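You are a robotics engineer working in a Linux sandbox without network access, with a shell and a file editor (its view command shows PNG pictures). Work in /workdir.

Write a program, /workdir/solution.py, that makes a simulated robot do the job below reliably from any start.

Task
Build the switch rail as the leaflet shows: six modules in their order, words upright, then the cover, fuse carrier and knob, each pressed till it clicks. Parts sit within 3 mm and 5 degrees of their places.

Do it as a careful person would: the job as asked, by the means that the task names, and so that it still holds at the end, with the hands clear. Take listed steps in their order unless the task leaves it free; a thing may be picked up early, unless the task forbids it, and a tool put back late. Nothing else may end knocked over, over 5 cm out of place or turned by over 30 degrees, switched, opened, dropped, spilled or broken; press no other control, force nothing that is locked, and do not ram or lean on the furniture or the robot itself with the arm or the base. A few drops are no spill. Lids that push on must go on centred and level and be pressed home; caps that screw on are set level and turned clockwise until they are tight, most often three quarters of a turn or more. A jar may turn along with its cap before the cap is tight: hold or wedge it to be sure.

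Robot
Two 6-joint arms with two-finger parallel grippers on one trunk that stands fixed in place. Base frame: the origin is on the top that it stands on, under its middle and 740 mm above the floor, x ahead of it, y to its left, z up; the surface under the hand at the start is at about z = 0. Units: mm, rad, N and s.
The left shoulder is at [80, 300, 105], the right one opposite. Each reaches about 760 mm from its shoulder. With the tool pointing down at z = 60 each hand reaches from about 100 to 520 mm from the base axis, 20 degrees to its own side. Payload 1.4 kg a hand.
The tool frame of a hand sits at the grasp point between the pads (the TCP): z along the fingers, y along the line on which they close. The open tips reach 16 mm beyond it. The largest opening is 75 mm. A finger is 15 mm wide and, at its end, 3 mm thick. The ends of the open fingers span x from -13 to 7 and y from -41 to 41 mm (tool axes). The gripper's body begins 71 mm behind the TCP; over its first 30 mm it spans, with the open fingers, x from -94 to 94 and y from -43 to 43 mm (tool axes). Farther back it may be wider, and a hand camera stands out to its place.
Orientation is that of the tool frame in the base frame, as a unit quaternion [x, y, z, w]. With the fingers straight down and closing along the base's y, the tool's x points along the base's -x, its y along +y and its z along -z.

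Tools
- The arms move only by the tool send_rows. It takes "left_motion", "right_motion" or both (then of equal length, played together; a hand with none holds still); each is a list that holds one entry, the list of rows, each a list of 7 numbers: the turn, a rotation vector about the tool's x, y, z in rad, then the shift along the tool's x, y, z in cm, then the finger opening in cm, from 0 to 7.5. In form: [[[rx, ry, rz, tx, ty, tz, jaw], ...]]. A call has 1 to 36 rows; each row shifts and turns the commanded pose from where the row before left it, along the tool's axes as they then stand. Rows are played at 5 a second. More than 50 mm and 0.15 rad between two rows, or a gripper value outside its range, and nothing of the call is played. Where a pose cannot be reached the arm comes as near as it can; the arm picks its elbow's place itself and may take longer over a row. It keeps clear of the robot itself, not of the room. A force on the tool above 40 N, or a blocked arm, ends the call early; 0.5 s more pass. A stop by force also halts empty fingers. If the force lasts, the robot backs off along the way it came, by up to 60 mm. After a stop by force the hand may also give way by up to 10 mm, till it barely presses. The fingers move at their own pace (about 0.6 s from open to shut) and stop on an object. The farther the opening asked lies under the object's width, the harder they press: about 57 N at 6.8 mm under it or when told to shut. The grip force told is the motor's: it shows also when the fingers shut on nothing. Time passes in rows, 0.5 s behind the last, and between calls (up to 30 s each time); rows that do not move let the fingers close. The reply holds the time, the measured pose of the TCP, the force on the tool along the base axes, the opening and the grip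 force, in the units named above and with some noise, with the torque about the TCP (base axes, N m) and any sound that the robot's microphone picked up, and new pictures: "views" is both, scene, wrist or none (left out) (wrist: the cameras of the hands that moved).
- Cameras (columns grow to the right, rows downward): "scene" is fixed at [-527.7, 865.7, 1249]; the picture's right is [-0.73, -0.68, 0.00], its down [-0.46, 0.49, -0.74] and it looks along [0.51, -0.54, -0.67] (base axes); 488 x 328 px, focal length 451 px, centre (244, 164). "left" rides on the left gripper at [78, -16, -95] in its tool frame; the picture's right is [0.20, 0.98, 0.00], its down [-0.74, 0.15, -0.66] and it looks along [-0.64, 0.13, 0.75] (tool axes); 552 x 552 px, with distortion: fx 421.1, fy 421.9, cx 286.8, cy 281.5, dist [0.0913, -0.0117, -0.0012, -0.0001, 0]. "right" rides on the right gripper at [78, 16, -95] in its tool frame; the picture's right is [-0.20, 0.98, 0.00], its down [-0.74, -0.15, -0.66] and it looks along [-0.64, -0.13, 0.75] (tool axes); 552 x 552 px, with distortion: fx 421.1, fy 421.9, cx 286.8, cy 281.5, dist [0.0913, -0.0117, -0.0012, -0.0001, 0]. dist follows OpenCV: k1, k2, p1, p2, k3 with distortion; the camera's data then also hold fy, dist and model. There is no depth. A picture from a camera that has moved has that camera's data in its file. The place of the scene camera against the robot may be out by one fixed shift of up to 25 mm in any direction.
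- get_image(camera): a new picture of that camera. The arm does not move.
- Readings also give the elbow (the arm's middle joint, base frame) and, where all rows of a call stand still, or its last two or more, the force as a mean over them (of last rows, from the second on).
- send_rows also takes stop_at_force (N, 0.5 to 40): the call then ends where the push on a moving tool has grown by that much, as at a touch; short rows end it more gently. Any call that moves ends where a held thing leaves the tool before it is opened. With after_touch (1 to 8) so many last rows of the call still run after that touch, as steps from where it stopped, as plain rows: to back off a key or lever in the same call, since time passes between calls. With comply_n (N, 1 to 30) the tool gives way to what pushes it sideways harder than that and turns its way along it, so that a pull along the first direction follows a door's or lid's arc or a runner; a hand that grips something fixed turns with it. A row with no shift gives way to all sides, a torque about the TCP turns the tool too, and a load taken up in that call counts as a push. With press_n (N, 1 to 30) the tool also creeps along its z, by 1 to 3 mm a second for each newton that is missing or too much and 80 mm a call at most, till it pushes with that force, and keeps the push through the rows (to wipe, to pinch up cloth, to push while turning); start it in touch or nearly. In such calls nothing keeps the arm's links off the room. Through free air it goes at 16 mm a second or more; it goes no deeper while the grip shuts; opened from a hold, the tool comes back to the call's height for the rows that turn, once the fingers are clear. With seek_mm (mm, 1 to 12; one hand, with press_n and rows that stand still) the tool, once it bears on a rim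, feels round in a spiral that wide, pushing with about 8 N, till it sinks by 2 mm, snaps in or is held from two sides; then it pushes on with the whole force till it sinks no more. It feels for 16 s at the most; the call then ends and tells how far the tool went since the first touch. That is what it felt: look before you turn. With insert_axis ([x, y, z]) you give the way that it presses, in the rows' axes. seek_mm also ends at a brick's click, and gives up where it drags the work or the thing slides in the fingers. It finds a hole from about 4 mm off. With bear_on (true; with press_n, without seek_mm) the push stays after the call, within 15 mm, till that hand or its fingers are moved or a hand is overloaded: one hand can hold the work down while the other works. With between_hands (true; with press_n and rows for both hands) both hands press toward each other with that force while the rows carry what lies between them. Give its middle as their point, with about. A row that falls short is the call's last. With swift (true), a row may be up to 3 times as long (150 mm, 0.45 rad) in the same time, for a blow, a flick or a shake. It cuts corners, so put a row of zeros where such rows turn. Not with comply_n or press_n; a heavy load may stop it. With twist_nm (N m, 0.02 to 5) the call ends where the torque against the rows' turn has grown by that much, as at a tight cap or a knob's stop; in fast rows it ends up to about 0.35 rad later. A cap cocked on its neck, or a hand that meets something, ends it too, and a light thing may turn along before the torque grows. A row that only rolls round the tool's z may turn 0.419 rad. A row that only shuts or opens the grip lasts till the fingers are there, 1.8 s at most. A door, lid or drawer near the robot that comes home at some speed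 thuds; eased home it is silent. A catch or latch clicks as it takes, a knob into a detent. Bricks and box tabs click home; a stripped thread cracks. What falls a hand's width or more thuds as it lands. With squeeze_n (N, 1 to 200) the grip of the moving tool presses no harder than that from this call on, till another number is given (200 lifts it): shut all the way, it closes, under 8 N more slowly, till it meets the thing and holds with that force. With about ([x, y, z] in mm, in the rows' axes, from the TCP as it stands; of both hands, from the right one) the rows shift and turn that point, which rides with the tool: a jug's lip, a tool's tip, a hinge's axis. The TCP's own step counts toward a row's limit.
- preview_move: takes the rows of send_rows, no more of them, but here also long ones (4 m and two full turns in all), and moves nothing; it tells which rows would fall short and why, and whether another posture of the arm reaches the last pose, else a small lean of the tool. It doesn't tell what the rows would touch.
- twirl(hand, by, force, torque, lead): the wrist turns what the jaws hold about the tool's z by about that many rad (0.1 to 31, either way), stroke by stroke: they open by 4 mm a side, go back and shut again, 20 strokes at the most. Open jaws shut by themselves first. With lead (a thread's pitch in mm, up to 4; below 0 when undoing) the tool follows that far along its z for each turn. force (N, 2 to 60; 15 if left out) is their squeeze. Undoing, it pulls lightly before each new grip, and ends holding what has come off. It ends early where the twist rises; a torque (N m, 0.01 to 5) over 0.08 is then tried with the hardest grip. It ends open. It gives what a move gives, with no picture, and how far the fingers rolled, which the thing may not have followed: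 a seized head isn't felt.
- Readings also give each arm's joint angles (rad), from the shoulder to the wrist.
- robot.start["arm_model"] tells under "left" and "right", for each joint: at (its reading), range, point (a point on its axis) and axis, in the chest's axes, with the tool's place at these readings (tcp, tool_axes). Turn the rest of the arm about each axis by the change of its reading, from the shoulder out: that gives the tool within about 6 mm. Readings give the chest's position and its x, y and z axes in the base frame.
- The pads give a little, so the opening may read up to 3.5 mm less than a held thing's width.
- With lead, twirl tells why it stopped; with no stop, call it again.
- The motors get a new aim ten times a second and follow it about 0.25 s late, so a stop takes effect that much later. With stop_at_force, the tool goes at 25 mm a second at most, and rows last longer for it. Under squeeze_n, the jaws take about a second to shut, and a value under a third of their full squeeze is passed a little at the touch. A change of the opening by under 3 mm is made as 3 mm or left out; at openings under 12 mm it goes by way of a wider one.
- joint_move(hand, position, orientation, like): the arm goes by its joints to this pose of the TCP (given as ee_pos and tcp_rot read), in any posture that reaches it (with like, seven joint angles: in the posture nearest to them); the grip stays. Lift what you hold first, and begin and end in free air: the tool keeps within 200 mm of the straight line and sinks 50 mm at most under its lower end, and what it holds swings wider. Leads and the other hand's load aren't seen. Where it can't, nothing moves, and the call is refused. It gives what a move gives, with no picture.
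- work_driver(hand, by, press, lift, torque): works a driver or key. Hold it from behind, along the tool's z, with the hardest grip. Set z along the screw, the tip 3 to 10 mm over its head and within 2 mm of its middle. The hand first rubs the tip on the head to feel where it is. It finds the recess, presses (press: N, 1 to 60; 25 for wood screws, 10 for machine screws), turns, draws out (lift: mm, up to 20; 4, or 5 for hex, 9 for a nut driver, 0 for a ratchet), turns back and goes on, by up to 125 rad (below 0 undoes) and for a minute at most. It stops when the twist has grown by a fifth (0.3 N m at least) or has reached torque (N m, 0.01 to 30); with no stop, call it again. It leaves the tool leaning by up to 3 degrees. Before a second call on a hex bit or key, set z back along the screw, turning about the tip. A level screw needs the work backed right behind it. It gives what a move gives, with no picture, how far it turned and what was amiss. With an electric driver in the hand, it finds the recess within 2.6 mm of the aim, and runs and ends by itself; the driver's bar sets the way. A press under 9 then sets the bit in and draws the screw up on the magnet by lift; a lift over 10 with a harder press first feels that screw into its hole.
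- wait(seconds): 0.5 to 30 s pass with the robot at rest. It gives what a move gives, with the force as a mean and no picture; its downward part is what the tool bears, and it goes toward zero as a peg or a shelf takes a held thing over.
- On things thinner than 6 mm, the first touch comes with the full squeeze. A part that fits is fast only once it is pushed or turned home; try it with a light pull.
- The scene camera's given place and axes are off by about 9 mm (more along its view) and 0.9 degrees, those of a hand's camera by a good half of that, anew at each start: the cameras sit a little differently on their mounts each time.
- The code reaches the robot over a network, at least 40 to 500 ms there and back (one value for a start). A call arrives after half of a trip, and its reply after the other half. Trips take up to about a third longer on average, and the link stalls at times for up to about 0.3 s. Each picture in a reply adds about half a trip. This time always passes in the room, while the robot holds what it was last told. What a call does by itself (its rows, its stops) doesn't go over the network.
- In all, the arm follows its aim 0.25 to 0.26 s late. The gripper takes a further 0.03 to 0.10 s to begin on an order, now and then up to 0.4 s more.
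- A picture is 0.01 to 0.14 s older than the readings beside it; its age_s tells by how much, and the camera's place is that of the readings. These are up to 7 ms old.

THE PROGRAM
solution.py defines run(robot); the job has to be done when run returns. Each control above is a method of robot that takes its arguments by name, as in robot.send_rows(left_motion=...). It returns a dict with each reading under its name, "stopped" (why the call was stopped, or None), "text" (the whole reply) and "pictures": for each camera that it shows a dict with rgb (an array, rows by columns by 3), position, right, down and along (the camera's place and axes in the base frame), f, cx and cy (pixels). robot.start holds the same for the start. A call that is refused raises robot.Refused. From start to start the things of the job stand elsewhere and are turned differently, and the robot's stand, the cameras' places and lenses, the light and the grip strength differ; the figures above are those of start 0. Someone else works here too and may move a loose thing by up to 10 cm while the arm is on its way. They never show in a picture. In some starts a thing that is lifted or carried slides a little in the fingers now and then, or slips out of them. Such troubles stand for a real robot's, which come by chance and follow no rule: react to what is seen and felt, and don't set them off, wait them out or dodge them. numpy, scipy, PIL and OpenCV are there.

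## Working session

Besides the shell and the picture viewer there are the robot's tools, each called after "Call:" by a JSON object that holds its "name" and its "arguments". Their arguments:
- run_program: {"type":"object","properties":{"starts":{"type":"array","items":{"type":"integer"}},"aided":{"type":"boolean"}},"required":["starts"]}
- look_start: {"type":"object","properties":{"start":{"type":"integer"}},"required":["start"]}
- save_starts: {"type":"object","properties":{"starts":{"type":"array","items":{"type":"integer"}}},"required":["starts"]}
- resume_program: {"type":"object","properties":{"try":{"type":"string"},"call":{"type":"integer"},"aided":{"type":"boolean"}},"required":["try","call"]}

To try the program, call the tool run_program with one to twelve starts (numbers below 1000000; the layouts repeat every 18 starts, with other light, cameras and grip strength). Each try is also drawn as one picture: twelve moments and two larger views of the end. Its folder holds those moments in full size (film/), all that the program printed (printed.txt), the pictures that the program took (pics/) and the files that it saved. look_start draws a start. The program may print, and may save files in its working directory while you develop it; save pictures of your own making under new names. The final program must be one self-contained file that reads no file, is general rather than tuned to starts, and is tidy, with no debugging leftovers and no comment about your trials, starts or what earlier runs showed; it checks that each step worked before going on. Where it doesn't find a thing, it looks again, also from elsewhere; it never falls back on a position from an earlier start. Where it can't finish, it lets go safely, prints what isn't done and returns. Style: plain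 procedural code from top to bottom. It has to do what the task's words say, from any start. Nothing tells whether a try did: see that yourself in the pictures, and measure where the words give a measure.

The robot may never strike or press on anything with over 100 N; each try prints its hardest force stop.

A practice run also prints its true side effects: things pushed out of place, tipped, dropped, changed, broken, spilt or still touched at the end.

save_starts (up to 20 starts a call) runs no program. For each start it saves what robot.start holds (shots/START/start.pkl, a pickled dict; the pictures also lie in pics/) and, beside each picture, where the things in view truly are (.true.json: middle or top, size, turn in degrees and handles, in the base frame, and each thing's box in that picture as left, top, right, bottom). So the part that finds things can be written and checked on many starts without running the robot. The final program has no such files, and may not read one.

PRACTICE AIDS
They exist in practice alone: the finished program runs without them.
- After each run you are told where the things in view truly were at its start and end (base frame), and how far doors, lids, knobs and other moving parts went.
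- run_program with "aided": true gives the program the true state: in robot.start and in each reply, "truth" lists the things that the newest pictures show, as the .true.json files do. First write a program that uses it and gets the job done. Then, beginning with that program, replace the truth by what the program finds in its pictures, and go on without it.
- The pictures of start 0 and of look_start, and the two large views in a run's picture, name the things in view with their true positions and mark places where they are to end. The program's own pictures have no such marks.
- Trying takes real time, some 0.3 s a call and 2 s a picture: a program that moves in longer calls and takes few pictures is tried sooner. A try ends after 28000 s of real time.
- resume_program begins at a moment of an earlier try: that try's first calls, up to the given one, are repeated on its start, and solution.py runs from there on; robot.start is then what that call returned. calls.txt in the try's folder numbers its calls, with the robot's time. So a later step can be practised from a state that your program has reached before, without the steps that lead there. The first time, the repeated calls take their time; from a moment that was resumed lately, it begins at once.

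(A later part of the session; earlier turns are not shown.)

```bash
cd /workdir; grep -v "#DBG" dev/src/4_survey.py | head -330
```

```text
# ---------------------------------------------------------------- calibration

LOOSE = np.array([20, 20, 20, 0.15, 0.15, 0.15])
ON_MAT = np.array([30, 30, 0.6, 0.008, 0.008, 1])
NEAR_MAT = np.array([30, 30, 4, 0.012, 0.012, 1])
ERROR_SPREAD = np.r_[np.array([0.8, 1, 1.2, 2.5, 2, 3.5]) * DEG, 0.8, 0.8, 1.2, [0.3 * DEG] * 3, [15] * 3]
UNKNOWNS = {"left": slice(0, 15), "right": slice(15, 30)}
SIGHT_SPREAD = np.r_[0.8, 0.8, 0.8, 0.25 * DEG, 0.25 * DEG, 0.2 * DEG]


def calibrate_camera(job, hand):
    """Finds where the camera really sits from the fingers' outlines at three openings."""
    arm = job["arms"][hand]
    for _ in range(3):
        sights = []
        for opening in (75, 45, 15):
            set_jaw(job, hand, opening)
            view = look(job, hand)
            rack = silhouette(view, [box(122, 160, -100, -52, BLACK, x=-39)], inv(arm["given_mount"]))
            sights.append((view, np.eye(4), fingers(view["opening"])[:3] + fingers(view["opening"])[4:7],
                           view["inside"] & ~rack, ()))
        fits = [fit_edges(sights, shift(z=depth) @ inv(arm["given_mount"]), np.array([78, 0, -95]),
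                          np.array([6, 6, 8, 0.006, 0.006, 0.006]), (30, 20, 14, 8, 5, 3, 2), 1.5)
                for depth in (0, -8, 8)]
        pose, agreement = max(fits, key=lambda fit: fit[1])
        if agreement > 0.5:
            arm["mount"] = inv(pose)
            arm["view"] = look(job, hand)
            return
        glide(job, hand, shift(x=-70) @ tool_now(job, hand))
    raise Setback("the %s camera does not show the fingers clearly" % hand)


def error_effects(arm, q, point):
    """How each of the arm's errors shifts and turns a thing seen at the point."""
    tool, joints, axes = chain(arm, q + arm["errors"][:6])
    R, point, none = tool[:3, :3], point - arm["errors"][12:], np.zeros((3, 3))
    return np.block([[np.cross(axes, point - joints).T, R, np.cross(R.T, point - tool[:3, 3]).T, np.eye(3)],
                     [axes.T, none, R, none]])


def calibrate_arms(job):
    """Fits both arms' errors and the rail's place to all sightings of the rail.

    Whatever its errors, an arm's tool is only a few mm off in the HOME posture.
    """
    arms, top = job["arms"], np.array([0, 0, RAIL_TOP])
    stiffness = np.diag(1 / np.r_[ERROR_SPREAD, ERROR_SPREAD, 1e3, 1e3, 10] ** 2)
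    for hand, arm in arms.items():
        J = error_effects(arm, HOME, true_tool(arm, HOME)[:3, 3])[:3] / 3
        stiffness[UNKNOWNS[hand], UNKNOWNS[hand]] += J.T @ J
    for round_ in range(5):
        H, g = stiffness, -stiffness @ np.r_[arms["left"]["errors"], arms["right"]["errors"], 0, 0, 0]
        for sighting in job["sightings"]:
            hand = sighting["hand"]
            miss = offset(camera_of(job, sighting) @ sighting["rail"], job["rail"], top) / SIGHT_SPREAD
            J = np.zeros((6, 33))
            J[:, UNKNOWNS[hand]] = error_effects(arms[hand], sighting["q"], apply(job["rail"], top))
            J[[0, 1, 5], [30, 31, 32]] = -1
            J /= SIGHT_SPREAD[:, None]
            weight = 1 / (1 + (miss @ miss) / 20) if round_ else 1
            H, g = H + weight * J.T @ J, g + weight * J.T @ miss
        step = np.linalg.solve(H, g)
        for hand, arm in arms.items():
            arm["errors"] = arm["errors"] + step[UNKNOWNS[hand]]
        job["rail"] = nudge(job["rail"], np.r_[step[30:32], 0, 0, 0, step[32]], job["rail"][:3, 3])
    job["doubt"] = np.linalg.inv(H)


def rail_pieces(job):
    """The shape of the rail with the parts that are in it."""
    return SHAPES["rail"] + [piece for name in job["seated"] for piece in moved(SHAPES[name], SEATS[name])]


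def see_rail(job, view, free=None):
    """The rail's pose as this picture shows it, or None."""
    camera, pieces, top = camera_of(job, view), rail_pieces(job), np.array([0, 0, RAIL_TOP])
    free = view["free"] if free is None else free
    if sum(sighting["hand"] == view["hand"] for sighting in job["sightings"]) >= 4:
        starts, slack, spans = [job["rail"]], np.r_[2, 2, 2, [0.01] * 3], (10, 6, 4, 3, 2)
    else:
        turned = job["rail"] @ frame(spin(2, np.arange(-9, 10, 3) * DEG))
        starts = [pose for _, pose in match(view, camera, pieces, turned, free, 45, 3)[:3]]
        slack, spans = LOOSE, (16, 12, 8, 6, 4, 3, 2)
    fits = [fit_edges([(view, camera, pieces, free, ())], pose, top, slack, spans, 4) for pose in starts]
    pose, agreement = max(fits, key=lambda fit: fit[1], default=(None, 0))
    return pose if agreement > 0.62 else None


def note_rail(job, view):
    """Adds a picture that shows much of the rail to the calibration."""
    camera = camera_of(job, view)
    if paint_agreement(view, camera, SHAPES["rail"][:9], job["rail"], view["free"])[0] < 0.55:
        return False
    pose = see_rail(job, view)
    if pose is not None:
        job["sightings"].append(dict(hand=view["hand"], q=view["q"], rail=inv(camera) @ pose))
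        calibrate_arms(job)
    return pose is not None


def viewpoints(job, hand, target, distances):
    """Safe poses from which the camera sees the target: poses, motor angles and view directions."""
    arm = job["arms"][hand]
    yaw, tilt, roll, distance = (a.ravel() for a in np.meshgrid(
        np.arange(0, 360, 15) * DEG, np.arange(-42, 29, 10) * DEG, np.array([-20, 0, 20]) * DEG, distances))
    R = spin(2, yaw) @ DOWN @ spin(1, -tilt) @ spin(0, roll)
    beams = R @ (arm["mount"][:3, :3] @ [0, -0.25, 0.97])
    G = frame(R, target - beams * distance[:, None] - R @ arm["mount"][:3, 3])
    q, margin = reach(arm, G)
    G, q, beams = G[margin > 0.08], q[margin > 0.08], beams[margin > 0.08]
    safe = room_gauge(job, hand, PARKED)(q).min(1) > 15
    return G[safe], q[safe], beams[safe]


def study_rail(job, hand):
    """Looks at the rail from the postures that tell most about this arm's errors."""
    arm = job["arms"][hand]
    park(job, OTHER[hand])
    tried, views = [], []
    for _ in range(12):
        top = apply(job["rail"], [0, 0, RAIL_TOP])
        G, q, beams = viewpoints(job, hand, top, (210, 260, 310, 360))
        doubt = job["doubt"][UNKNOWNS[hand], UNKNOWNS[hand]]
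        effects = [error_effects(arm, angles, top) / SIGHT_SPREAD[:, None] for angles in q]
        worth = np.array([np.linalg.slogdet(np.eye(6) + J @ doubt @ J.T)[1] for J in effects])
        worth -= 4 * abs(G[:, :3, 0] @ job["rail"][:3, 0]) ** 4 + 20 * np.maximum(0, beams[:, 2] + 0.7)
        for angles in tried:
            worth -= 5 * (np.abs(q - angles).max(1) < 0.35)
        tried.append(q[worth.argmax()])
        try:
            travel(job, hand, G[worth.argmax()])
        except Setback:
            continue
        view = look(job, hand)
        views += [view] * note_rail(job, view)
        if len(views) == 4:
            break
    if sum(sighting["hand"] == hand for sighting in job["sightings"]) < 3:
        raise Setback("the %s camera does not get a clear view of the rail" % hand)
    return views


# ---------------------------------------------------------------- finding things

GRID = (27, 63)
CELLS = np.c_[np.indices(GRID).reshape(2, -1).T * 20 + [40, -620], np.full(np.prod(GRID), 12.0)]


def known_pieces(job, view, but=None):
    """The pieces of everything that has been found, apart from the part `but`."""
    known = [drum(104, 104, 0, 120, BLACK, sides=10)]
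    for arm in job["arms"].values():
        x, y, _ = arm["points"][0]
        known += [box(84, 208, 0, 10, BLACK, x=x, y=y), box(110, 90, 0, 170, BLACK, x=x + 10, y=y)]
    if job["rail"] is not None:
        known += moved(rail_pieces(job), job["rail"])
    for name, pose in [*job["furniture"], *job["loose"].items()]:
        known += moved(SHAPES[name], pose) if name != but else []
    arm = job["arms"][view["hand"]]
    if arm["load"] is not None:
        known += moved(SHAPES[arm["load"]["name"]], true_tool(arm, view["q"]) @ arm["load"]["pose"])
    return known


def unexplained(job, view, but=None):
    """The free pixels that belong to nothing known, apart from the part `but`."""
    return view["free"] & ~silhouette(view, known_pieces(job, view, but), inv(camera_of(job, view)), 4)


def out_of_place(job, view, but=None):
    """The free pixels whose colour does not suit the low known thing there, and the depth of what is known."""
    camera, shape = camera_of(job, view), view["scores"].shape[1:]
    pixels = 2.0 * np.dstack(np.indices(shape)[::-1])
    depth, paints, _ = cast_from(view, known_pieces(job, view, but), inv(camera), pixels)
    depth, paints, fit = depth.reshape(shape), paints.reshape(shape), np.full(shape, -4.0)
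    for paint in np.unique(paints):
        fit = np.maximum(fit, np.where(cv2.dilate(np.uint8(paints == paint), disc(3)), any_shade(view, paint), -4))
    heights = camera[2, 3] + np.minimum(depth, 1e4) * (rays(view["K"], pixels) @ camera[2, :3])
    odd = (fit < -2.5) & (paints != MAT) & (heights < np.where(paints == PAPER, 8, 75))
    full = lambda image: np.kron(image, np.ones((2, 2), image.dtype))
    return full(odd) & view["free"], full(depth)


def find_large(job, views, name, yaws, area=lambda x, y: True):
    """The pose on the mat at which a large flat thing best fits all pictures, and how well it does."""
    grain = 3.0
    xs, ys = np.meshgrid(np.arange(-60, 800, grain), np.arange(-800, 800, grain))
    sights = [(view, inv(camera_of(job, view)), unexplained(job, view, name)) for view in views]
    half = int(np.linalg.norm(corners_of(SHAPES[name])[:, :2], axis=1).max() / grain) + 6
    steps = grain * np.arange(-half, half + 1)
    cells = np.dstack(np.meshgrid(steps, steps, 400))
    depth, paints, _ = cast(SHAPES[name], cells.reshape(-1, 3), np.tile([0, 0, -1.0], (cells[..., 0].size, 1)))
    heights, paints = (400 - depth).reshape(cells.shape[:2]), paints.reshape(cells.shape[:2])
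    low = (paints != MAT) & (heights < 65)
    rim = (cv2.dilate(low.astype(np.uint8), disc(4)) > 0) & (paints == MAT)
    levels = np.where(low, np.round(np.maximum(heights, 0) / 10) * 10, 0)
    layers = []
    for level, paint in set(zip(levels[low | rim], paints[low | rim])):
        total, count = 0, 0.01
        for view, M, free in sights:
            seen = apply(M, np.dstack([xs, ys, np.full(xs.shape, level)]))
            pixels = project(view["K"], np.dstack([seen[..., :2], np.maximum(seen[..., 2], 1)]))
            shown = sample(free.astype(np.float32), pixels)
            total = total + shown * (1 + sample(scores_of(view, paint), pixels / 2) / 2)
            count = count + shown
        layers.append(((total / count).astype(np.float32), ((low | rim) & (levels == level) & (paints == paint))))
    best = (-np.inf, None)
    for yaw in yaws:
        rotation, fit = cv2.getRotationMatrix2D((half, half), -yaw / DEG, 1), np.zeros(xs.shape, np.float32)
        for scores, stencil in layers:
            stencil = cv2.warpAffine(stencil.astype(np.float32), rotation, stencil.shape)
            fit += cv2.filter2D(scores, -1, stencil, borderType=cv2.BORDER_CONSTANT)
        fit = np.where(area(xs, ys), fit / (low | rim).sum(), -np.inf)
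        i = np.unravel_index(fit.argmax(), fit.shape)
        if fit[i] > best[0]:
            best = (fit[i], frame(spin(2, yaw), (xs[i], ys[i], 0)))
    return best[1], best[0]


def find_furniture(job, views):
    """Finds the leaflet behind the rail and a carton to each side: each outline is to cover its paint and no mat."""
    job["furniture"] = []
    sights = [(view, inv(camera_of(job, view)), unexplained(job, view)[::2, ::2]) for view in views]
    placed = lambda u: frame(spin(2, u[2] / 200 - 90 * DEG), job["rail"][:3, 3] + [u[0], u[1], 0])
    for name, side in (("leaflet", 0), ("carton", 1), ("carton", -1)):
        paint = SHAPES[name][0]["paints"][0]
        gains = [np.int8(free * ((scores_of(view, paint) > -1) - 2 * (scores_of(view, MAT) > -0.2)))
                 for view, _, free in sights]
        loss = lambda u: -sum(gain[silhouette(view, SHAPES[name], M @ placed(u))[::2, ::2]].sum()
                              for gain, (view, M, _) in zip(gains, sights))
        grid = [(x, 500 * side + y, 0) for x in range(80, 400, 45) for y in range(-225, 226, 45)]
        fits = [minimize(loss, u, method="Nelder-Mead",
                         options=dict(initial_simplex=u + 25 * np.eye(4, 3), xatol=1, fatol=50))
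                for u in sorted(grid, key=loss)[:3]]
        fit = min(fits, key=lambda fit: fit.fun)
        if fit.fun < -1500:
            job["furniture"].append((name, placed(fit.x)))


def lying_poses(name, x, y):
    """The part's poses on the mat at a place, without those that look like another."""
    rests = {KNOB: [0, 2], CARRIER: [0, 1, 3, 5, 7], COVER: [0]}.get(name, [0, 1, 3, 5])
    poses = []
    for rest in RESTS[name][rests]:
        level = abs(rest[2, 2]) > 0.99
        yaws = [0] if level and name == KNOB else np.arange(0, 180 if level or name == KNOB else 360, 12)
        poses += [frame(spin(2, yaw * DEG), (x, y, 0)) @ rest for yaw in yaws]
    return np.array(poses)


def refine(job, view, name, pose, slack=ON_MAT):
    """Fits a part's edges; returns its pose, how sure that is (0 to 1) and the share of it that shows."""
    camera, screens = camera_of(job, view), known_pieces(job, view, name)
    far = size(apply(pose, MIDDLES[name]) - camera[:3, 3])
    spans = [max(2, round(span * 200 / far)) for span in (7, 5, 3, 2, 1.5)]
    if name == KNOB and abs(pose[2, 2]) > 0.9:
        slack = np.r_[slack[:5], 0.001]
    pose, edges = fit_edges([(view, camera, SHAPES[name], view["free"], screens)], pose, MIDDLES[name],
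                            slack, spans, 4 if name == COVER else 1.5)
    shown, paints = paint_agreement(view, camera, SHAPES[name], pose, view["free"], screens)
    return pose, edges * np.sqrt(paints), min(1, shown * (2.5 if name == COVER else 1))


def identify(job, view, names, place, free, span):
    """The part among the names that best explains the picture near a place: name, pose, sureness, share shown."""
    camera, found = camera_of(job, view), []
    for name in names:
        rests = []
        for gain, pose in match(view, camera, SHAPES[name], lying_poses(name, *place[:2]), free, span, 2):
            rests.append(tuple(pose[2, :3].round(1)))
            found += [(gain, name, pose)] * (rests.count(rests[-1]) <= (7 if names == [KNOB] else 2))
    found.sort(key=lambda item: -item[0])
    results = [(gain, name, *refine(job, view, name, pose))
               for gain, name, pose in found[:10] if gain > max(150, 0.75 * found[0][0])]
    return max(results, key=lambda result: result[0] * result[3] ** 2, default=(0, None, None, 0, 0))[1:]


def identify_perched(job, view, name, place, free):
    """The pose, at any tilt and height, in which a part best explains the picture near a place; as refine."""
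    camera, pieces, centred = camera_of(job, view), SHAPES[name], shift(*-MIDDLES[name])
    if name == COVER:
        angles = list(product(range(0, 180, 12), [-14, 0, 14], [-55, -25, 0, 25, 55, 90]))
        turns, span, grain, sway = Rotation.from_euler("ZYX", angles, degrees=True), 110, 4, [8, 5, 4]
    else:
        turns, span, grain, sway = Rotation.random(150 if name == KNOB else 500, job["dice"]), 24, 2, [10] * 3
    found = match(view, camera, pieces, frame(turns.as_matrix(), place) @ centred, free, span, grain, 1)[:8]
    fits = []
    for _, pose in [item for item in found if item[0] > 150]:
        for share in (1, 0.5):
            steps = np.vstack([np.zeros(4), job["dice"].normal(0, share, (30, 4))])
            beam = apply(pose, MIDDLES[name]) - camera[:3, 3]
            poses = (frame(p=0.05 * steps[:, 3:] * beam) @ pose @ inv(centred)
                     @ frame(turn(steps[:, :3] * sway * DEG)) @ centred)
            pose = (match(view, camera, pieces, poses, free, 4 * grain, grain, 1) or [(0, pose)])[0][1]
        fits.append(refine(job, view, name, pose, LOOSE))
    fits = [fit for fit in fits if plausible(job, name, fit[0])]
    fits += [refine(job, view, name, fit[0], LOOSE) for fit in sorted(fits, key=lambda fit: -fit[1])[:2]]
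    return max(fits, key=lambda fit: fit[1] * min(1, fit[2] + 0.3), default=(None, 0, 0))


def plausible(job, name, pose):
    """Whether a part could be at the pose: above the mat, borne by something, and not inside anything."""
    points = apply(pose, edge_samples(SHAPES[name], 15)[0])
    things = furniture_blocks(job) + part_blocks(job, name)
    things += [block(job["rail"] @ SEATS[other], SHAPES[other]) for other in job["seated"]]
    borne = min(points[:, 2].min(), gaps(points, all_blocks(job, name)).min()) < 12
    outside = gaps(apply(pose, MIDDLES[name]), things) > (-3 if name == COVER else 3)
    return borne and outside and points[:, 2].min() > -12


def missing(job):
    """The parts whose place is not known."""
    held = [arm["load"]["name"] for arm in job["arms"].values() if arm["load"] is not None]
    return [name for name in PARTS if name not in (*job["loose"], *job["seated"], *held)]


def cells_round(place, spread):
    """Weights for the cells of the mat that fall off with their distance from a place."""
    return np.exp(-np.square(CELLS - place)[:, :2].sum(1) / spread ** 2)


def in_reach(job):
    """How likely each cell of the mat is to hold a part: near the rail and within the arms' reach."""
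    stretch = np.min([np.linalg.norm(CELLS - arm["points"][0], axis=1) for arm in job["arms"].values()], axis=0)
    middle = 0 if job["rail"] is None else job["rail"][1, 3]
    near = np.clip((560 - stretch) / 80, 0, 1) * np.clip((560 - abs(CELLS[:, 1] - middle)) / 150, 0.05, 1)
    return near * (gaps(CELLS, trunk_blocks(job)) > 0)
```

```bash
cd /workdir; grep -v "#DBG" dev/src/4_survey.py | tail -n +331
```

```text
def forget(job, name, place):
    """Takes a part for missing; it is to be looked for round the place first, then everywhere."""
    job["loose"].pop(name, None)
    job["read"].discard(name)
    job["sure"].discard(name)
    job["wanted"] = np.maximum(job["wanted"], 0.1 * in_reach(job)) + 30 * cells_round(place, 120)


def recognise(job, view, name, pose):
    """Checks the top of a module seen at the pose against the others'; swaps the names if one fits far better."""
    M = inv(camera_of(job, view)) @ pose
    if name not in MODULES or inv(M)[2, 3] < -0.6 * size(M[:3, 3]):
        return name
    outline = project(view["K"], apply(M, box(24, 32, 24, 46, MAT)["corners"]))
    pixels = np.dstack(np.meshgrid(*np.linspace(outline.min(0), outline.max(0), 40).T))
    area = np.ptp(outline, axis=0).prod() * (M[2, 3] / view["K"][0, 0] / 40) ** 2
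    scores = np.array([sample(scores_of(view, paint), pixels / 2).ravel() for paint in range(len(PAINTS))])
    scores[MAT], scores[[WHITE, GREY, METAL]] = np.maximum(scores[MAT], -2), scores[[WHITE, GREY, METAL]].max(0)
    scores *= area * sample(unexplained(job, view, name).astype(np.float32), pixels).ravel()
    beams, fits = rays(view["K"], pixels).reshape(-1, 3) @ M[:3, :3], {}
    for other in set(MODULES) & {*job["loose"], *missing(job)}:
        fits[other] = scores[cast(SHAPES[other], inv(M)[:3, 3], beams)[1], np.arange(len(beams))].sum()
    best = max(fits, key=lambda other: fits[other] + 150 * (other == name))
    if best != name:
        places = {best: job["loose"].pop(name), name: job["loose"].pop(best, None)}
        job["loose"].update({key: place for key, place in places.items() if place is not None})
        job["read"] -= {name, best}
        job["sure"] -= {name, best}
    return best


def find_near(job, view, name, old, span):
    """Fits a part within span mm of an old pose; returns as refine does, and notes a sure fit."""
    camera, middle, free = camera_of(job, view), MIDDLES[name], unexplained(job, view, name)
    slack = NEAR_MAT
    if perched(name, old):
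        slack, free = LOOSE / 2, free | out_of_place(job, view, name)[0]
    turned = np.array([nudge(old, np.r_[0, 0, 0, 0, 0, angle * DEG], apply(old, middle)) for angle in (-5, 0, 5)])
    starts = [old] + [pose for _, pose in match(view, camera, SHAPES[name], turned, free, span, 1.5, 3)[:1]]
    fits = [refine(job, view, name, start, slack) for start in starts]
    best = lambda: max(fits, key=lambda fit: fit[1] + 0.08 * any(fit is first for first in fits[:2]))
    if best()[1] < 0.8:
        beam = apply(starts[-1], middle) - camera[:3, 3]
        fits += [refine(job, view, name, frame(p=share * beam) @ starts[-1], slack) for share in (-0.06, 0.06)]
    pose, sure, shown = best()
    if name == COVER:
        fits = [refine(job, view, name, pose @ shift(x=PITCH * windows), slack) for windows in (-3, -2, -1, 1, 2, 3)]
        pose, sure, shown = max([fit for fit in fits if fit[1] > sure + 0.04 and fit[2] > 0.6],
                                key=lambda fit: fit[1], default=(pose, sure, shown))
    if name in job["dropped"] and sure < 0.8:
        other = refine(job, view, name, pose, LOOSE)
        pose, sure, shown = other if other[1] > sure + 0.1 else (pose, sure, shown)
    searches = [lambda: identify(job, view, [name], apply(old, middle), free, span)[1:]] * (name != COVER)
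    searches += [lambda: identify_perched(job, view, name, apply(old, middle), free)] * (name in job["dropped"])
    for search in searches:
        if sure < (0.85 if name == CARRIER else 0.6):
            other = search()
            if other[1] > max(sure + 0.1, 0.55) and other[2] > 0.6:
                pose, sure, shown = other
                pose = min(pose, pose @ HALF_TURN, key=lambda twin: size(offset(old, twin)[3:]))
                job["read"].discard(name)
    if sure > 0.35 and shown > 0.3:
        job["loose"][name] = levelled(name, pose) if name in job["dropped"] else at_rest(name, pose)
    return pose, sure, shown


def take_stock(job, view, but=None):
    """Brings the places of the parts that a near picture shows up to date, and looks for missing ones."""
    camera = camera_of(job, view)
    for name in PARTS:
        if name == but or name not in job["loose"] or size(job["loose"][name][:3, 3] - camera[:3, 3]) > 330:
            continue
        pose = job["loose"][name]
        shown = paint_agreement(view, camera, SHAPES[name], pose, view["free"], known_pieces(job, view, name))[0]
        if shown > (0.55 if name == COVER or name in job["dropped"] else 0.8):
            pose, sure, shown = find_near(job, view, name, pose, 20)
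            if sure < (0.3 if name in job["sure"] else 0.45):
                forget(job, name, job["loose"][name][:3, 3])
            elif sure > 0.55:
                job["sure"].add(recognise(job, view, name, pose))
    if missing(job):
        spot_parts(job, view)
    for name in job["dropped"] & {*missing(job)}:
        spot_dropped(job, view, name)


def patches_in(view, camera, odd, depth, least):
    """The places of the patches of odd pixels, the fullest first; each is cleared from odd when it has been told."""
    places = apply(camera, rays(view["K"], np.dstack(np.indices(odd.shape)[::-1])) * depth[..., None])
    odd &= (depth < 480) & (abs(places[..., 0] - 310) < 330) & (abs(places[..., 1]) < 680)
    for _ in range(12):
        fullness = cv2.GaussianBlur(odd.astype(np.float32), (0, 0), 7 * view["K"][0, 0] / camera[2, 3])
        seed = np.unravel_index(fullness.argmax(), odd.shape)
        if fullness[seed] < least:
            return
        distances = np.linalg.norm(places - places[seed], axis=2)
        yield places[seed], distances
        odd &= distances > 18


def mat_depth(view, camera):
    """For each pixel, the depth at which it sees the middle of a part on the mat, and whether it is not mat."""
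    falls = rays(view["K"], np.dstack(np.indices(view["free"].shape)[::-1])) @ camera[2, :3]
    other = cv2.resize(scores_of(view, MAT), view["free"].shape[::-1]) < -2.5
    return (15 - camera[2, 3]) / np.minimum(falls, -0.01), other


def spot_parts(job, view):
    """Explains the patches in a picture that are not mat by small parts; notes those that are clear."""
    camera, free = camera_of(job, view), unexplained(job, view)
    depth, odd = mat_depth(view, camera)
    odd &= free
    job["wanted"] *= 1 - 0.85 * coverage(view, camera[None], free)[0]
    for place, distances in patches_in(view, camera, odd, depth, 0.4):
        wanted = [name for name in missing(job) if name != COVER]
        if not wanted:
            return
        around = ((distances < 40) & free)[::2, ::2]
        tints = {name: (scores_of(view, paint)[around] > -0.5).sum() for name, paint in ROCKERS.items()}
        names = [max(tints, key=tints.get), FUSE, DIMMER, CARRIER, KNOB]
        name, pose, sure, shown = identify(job, view, names, place, free, 20)
        label = name if name in wanted or name not in MODULES else wanted[0] if wanted[0] in MODULES else None
        if label in wanted and sure > 0.5 and gaps(apply(pose, MIDDLES[name]), all_blocks(job)) > 3:
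            if sure > 0.55 and shown > 0.85:
                job["loose"][label] = at_rest(label, pose)
                recognise(job, view, label, pose)
            else:
                job["wanted"] += 20 * sure ** 4 * cells_round(pose[:3, 3], 30)
        if name is not None and sure > 0.4:
            free &= ~silhouette(view, SHAPES[name], inv(camera) @ pose, 4)
        odd &= free if sure > 0.4 else distances > 25


def spot_dropped(job, view, name):
    """Looks in a picture for a part that may have come to lie in any way, also on top of other things."""
    camera, free = camera_of(job, view), unexplained(job, view)
    (depth, odd), (clashing, known_depth) = mat_depth(view, camera), out_of_place(job, view)
    odd, free, fits = odd & free | clashing, free | clashing, []
    for place, _ in islice(patches_in(view, camera, odd, np.minimum(depth, known_depth - 15), 0.25), 3):
        fits += [identify_perched(job, view, name, place, free)]
        fits += [identify(job, view, [name], place, free, 20)[1:]] if name != COVER else []
        if max(fit[1] for fit in fits) > 0.7:
            break
    fits = [fit for fit in fits if fit[1] > 0.4 and plausible(job, name, fit[0])]
    pose, sure, shown = max(fits, key=lambda fit: fit[1], default=(None, 0, 0))
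    if sure > 0.55 and shown > 0.55:
        job["loose"][name] = levelled(name, pose)
    elif fits:
        job["wanted"] += 20 * sure ** 4 * cells_round(apply(pose, MIDDLES[name]), 30)


def spot_cover(job, views):
    """Notes the cover's place if the pictures show it lying flat."""
    pose, fit = find_large(job, views, COVER, np.arange(0, 180, 3) * DEG)
    if fit > 0.3:
        job["loose"][COVER] = pose


def coverage(view, cameras, free):
    """How well (0 to 1) the camera shows each cell of the mat from each of some poses."""
    seen = apply(inv(cameras), CELLS).astype(np.float32)
    distance = np.linalg.norm(seen, axis=2)
    pixels = project(view["K"], np.maximum(seen, [-np.inf, -np.inf, 1]))
    shown = sample(cv2.erode(free.astype(np.float32), disc(15), borderValue=0), pixels)
    return shown * np.clip((460 - distance) / 120, 0, 1) * np.clip(cameras[:, 2, 3:] / distance * 5 - 2.5, 0, 1)


def best_viewpoint(job, hand, wanted, aim):
    """The worth, hand, pose and coverage of the best view towards the aim; places just tried are worth less."""
    arm = job["arms"][hand]
    G, q, _ = viewpoints(job, hand, aim, (230, 300))
    if not len(G):
        return 0, hand, None, None
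    cameras = G @ arm["mount"]
    shown = coverage(arm["view"], cameras, arm["view"]["free"])
    worth = shown @ wanted / (1 + 0.06 * np.abs(q - angles_now(job, hand)).sum(1))
    worth *= job["dice"].uniform(0.9, 1, len(G))
    for eye in job["eyes"][-3:]:
        worth[np.linalg.norm(cameras[:, :3, 3] - eye, axis=1) < 60] *= 0.3
    return worth.max(), hand, G[worth.argmax()], shown[worth.argmax()]


def explore(job, wanted, hands=HANDS):
    """A picture (or None) from where it shows most of the wanted cells; these then count for less.

    A place that no camera can face squarely, as by an arm's foot, is seen by aiming beside it.
    """
    crowd = cv2.GaussianBlur(wanted.reshape(GRID), (0, 0), 3, borderType=cv2.BORDER_CONSTANT)
    target = CELLS[crowd.argmax()]
    near = np.linalg.norm(CELLS - target, axis=1) < 60
    options = [best_viewpoint(job, hand, wanted, target) for hand in hands]
    if max(option[0] for option in options) < 0.35 * wanted[near].sum():
        beside = target + spin(2, np.arange(6) * 60 * DEG) @ [90, 0, 0]
        options += [best_viewpoint(job, hand, wanted, aim) for hand in hands for aim in beside]
    wanted[near] *= 0.7
    worth, hand, goal, shown = max(options, key=lambda option: option[0])
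    if worth <= 0:
        return None
    wanted *= 1 - 0.5 * shown
    job["eyes"].append(apply(goal, job["arms"][hand]["mount"][:3, 3]))
    try:
        park(job, OTHER[hand])
        job["arms"][hand]["jaw"] = 15
        travel(job, hand, goal)
    except Setback:
        return None
    wanted *= 1 - 0.6 * shown
    return look(job, hand)


def locate(job, names):
    """Looks round until these parts have been found, and then seen again close by."""
    recent, looks, searches = [], dict.fromkeys(names, 0), 0
    for _ in range(40 + 2 * len(names)):
        doubtful = [name for name in names if name in job["loose"] and name not in job["sure"]]
        if doubtful:
            name = doubtful[0]
            looks[name] += 1
            if looks[name] % 4 == 0:
                forget(job, name, job["loose"][name][:3, 3])
                continue
            view = explore(job, sum(cells_round(job["loose"][other][:3, 3], 25) * (1 if other == name else 0.3)
                                    for other in doubtful))
        elif set(names) & set(missing(job)):
            searches += 1
            if searches == 12:
                job["dropped"] |= set(names) & set(missing(job))
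                job["wanted"] = in_reach(job)
            job["wanted"] *= gaps(CELLS, furniture_blocks(job) if job["dropped"] else fixed_blocks(job)) > 0
            view = explore(job, job["wanted"])
        else:
            return
        if view is not None:
            recent = [*recent[-2:], view]
            take_stock(job, view)
            if COVER in missing(job):
                spot_cover(job, recent)
    raise Unseen("not in sight: %s" % ", ".join(name for name in names if name not in job["sure"]))


def find_rail(job):
    """Looks over the mat with both hands and calibrates them on the rail; returns the pictures."""
    views = []
    for hand in HANDS:
        wanted = in_reach(job) * (CELLS[:, 1] * job["arms"][hand]["points"][0, 1] >= 0)
        views += filter(None, (explore(job, wanted, [hand]) for _ in range(6)))
    ahead = lambda x, y: (abs(x - 290) < 170) & (abs(y) < 300)
    fits = [find_large(job, [view], "rail", np.arange(-130, -49, 4) * DEG, ahead) for view in views]
    job["rail"], fit = max(fits, key=lambda fit: fit[1], default=(None, 0))
    if fit < 0.14:
        raise Setback("the rail is not in sight")
    calibrate_arms(job)
    for view in views:
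        note_rail(job, view)
    for hand in HANDS[::-1]:
        views += study_rail(job, hand)
    return views


def survey(job):
    """Calibrates cameras and arms, and finds the rail, the things to keep clear of and the parts."""
    for hand in HANDS:
        calibrate_camera(job, hand)
    try:
        views = find_rail(job)
    except Setback:
        job["rail"], job["sightings"] = None, []
        views = find_rail(job)
    job["wanted"] = in_reach(job)
    unseen = job["wanted"] * np.prod([1 - 0.85 * coverage(view, camera_of(job, view)[None], view["free"])[0]
                                      for view in views], axis=0)
    for hand in HANDS:
        wanted = unseen * (CELLS[:, 1] * job["arms"][hand]["points"][0, 1] >= 0)
        views += filter(None, (explore(job, wanted, [hand]) for _ in range(3)))
    find_furniture(job, views)
    job["floor"] = 35
    spot_cover(job, views)
    for view in views:
        spot_parts(job, view)
```

View /workdir/dev/v/a.png

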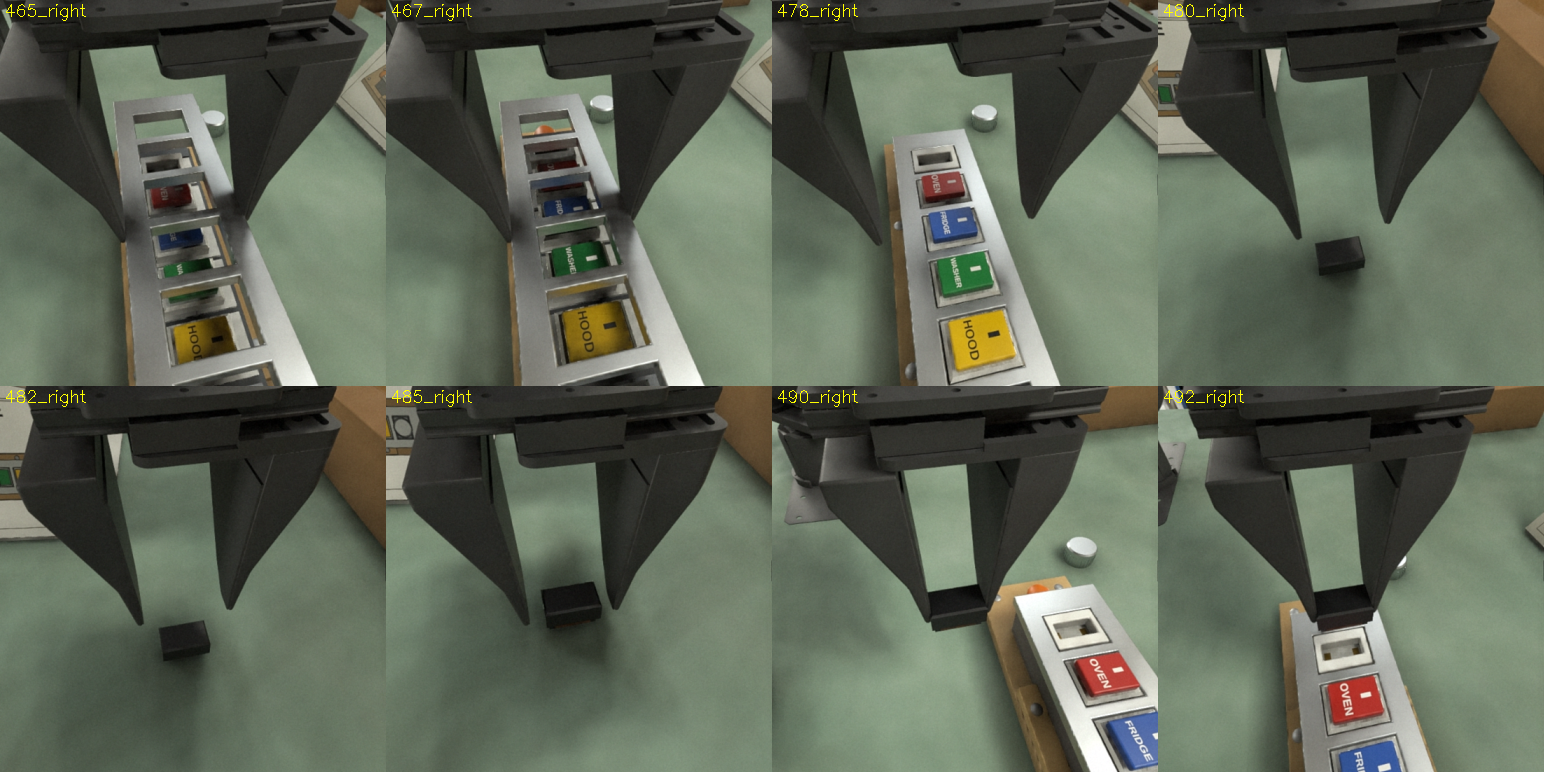

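```bash
cd /workdir; md5sum solution.py runs/057_start146/solution.py runs/058_start158/solution.py; grep -n -i "truth\|pickle\|DBG\|np.load\|imread\|trial" solution.py
```

```text
4e86f2fb1ff660a803510e1b263ace95  solution.py
4e86f2fb1ff660a803510e1b263ace95  runs/057_start146/solution.py
4e86f2fb1ff660a803510e1b263ace95  runs/058_start158/solution.py
```

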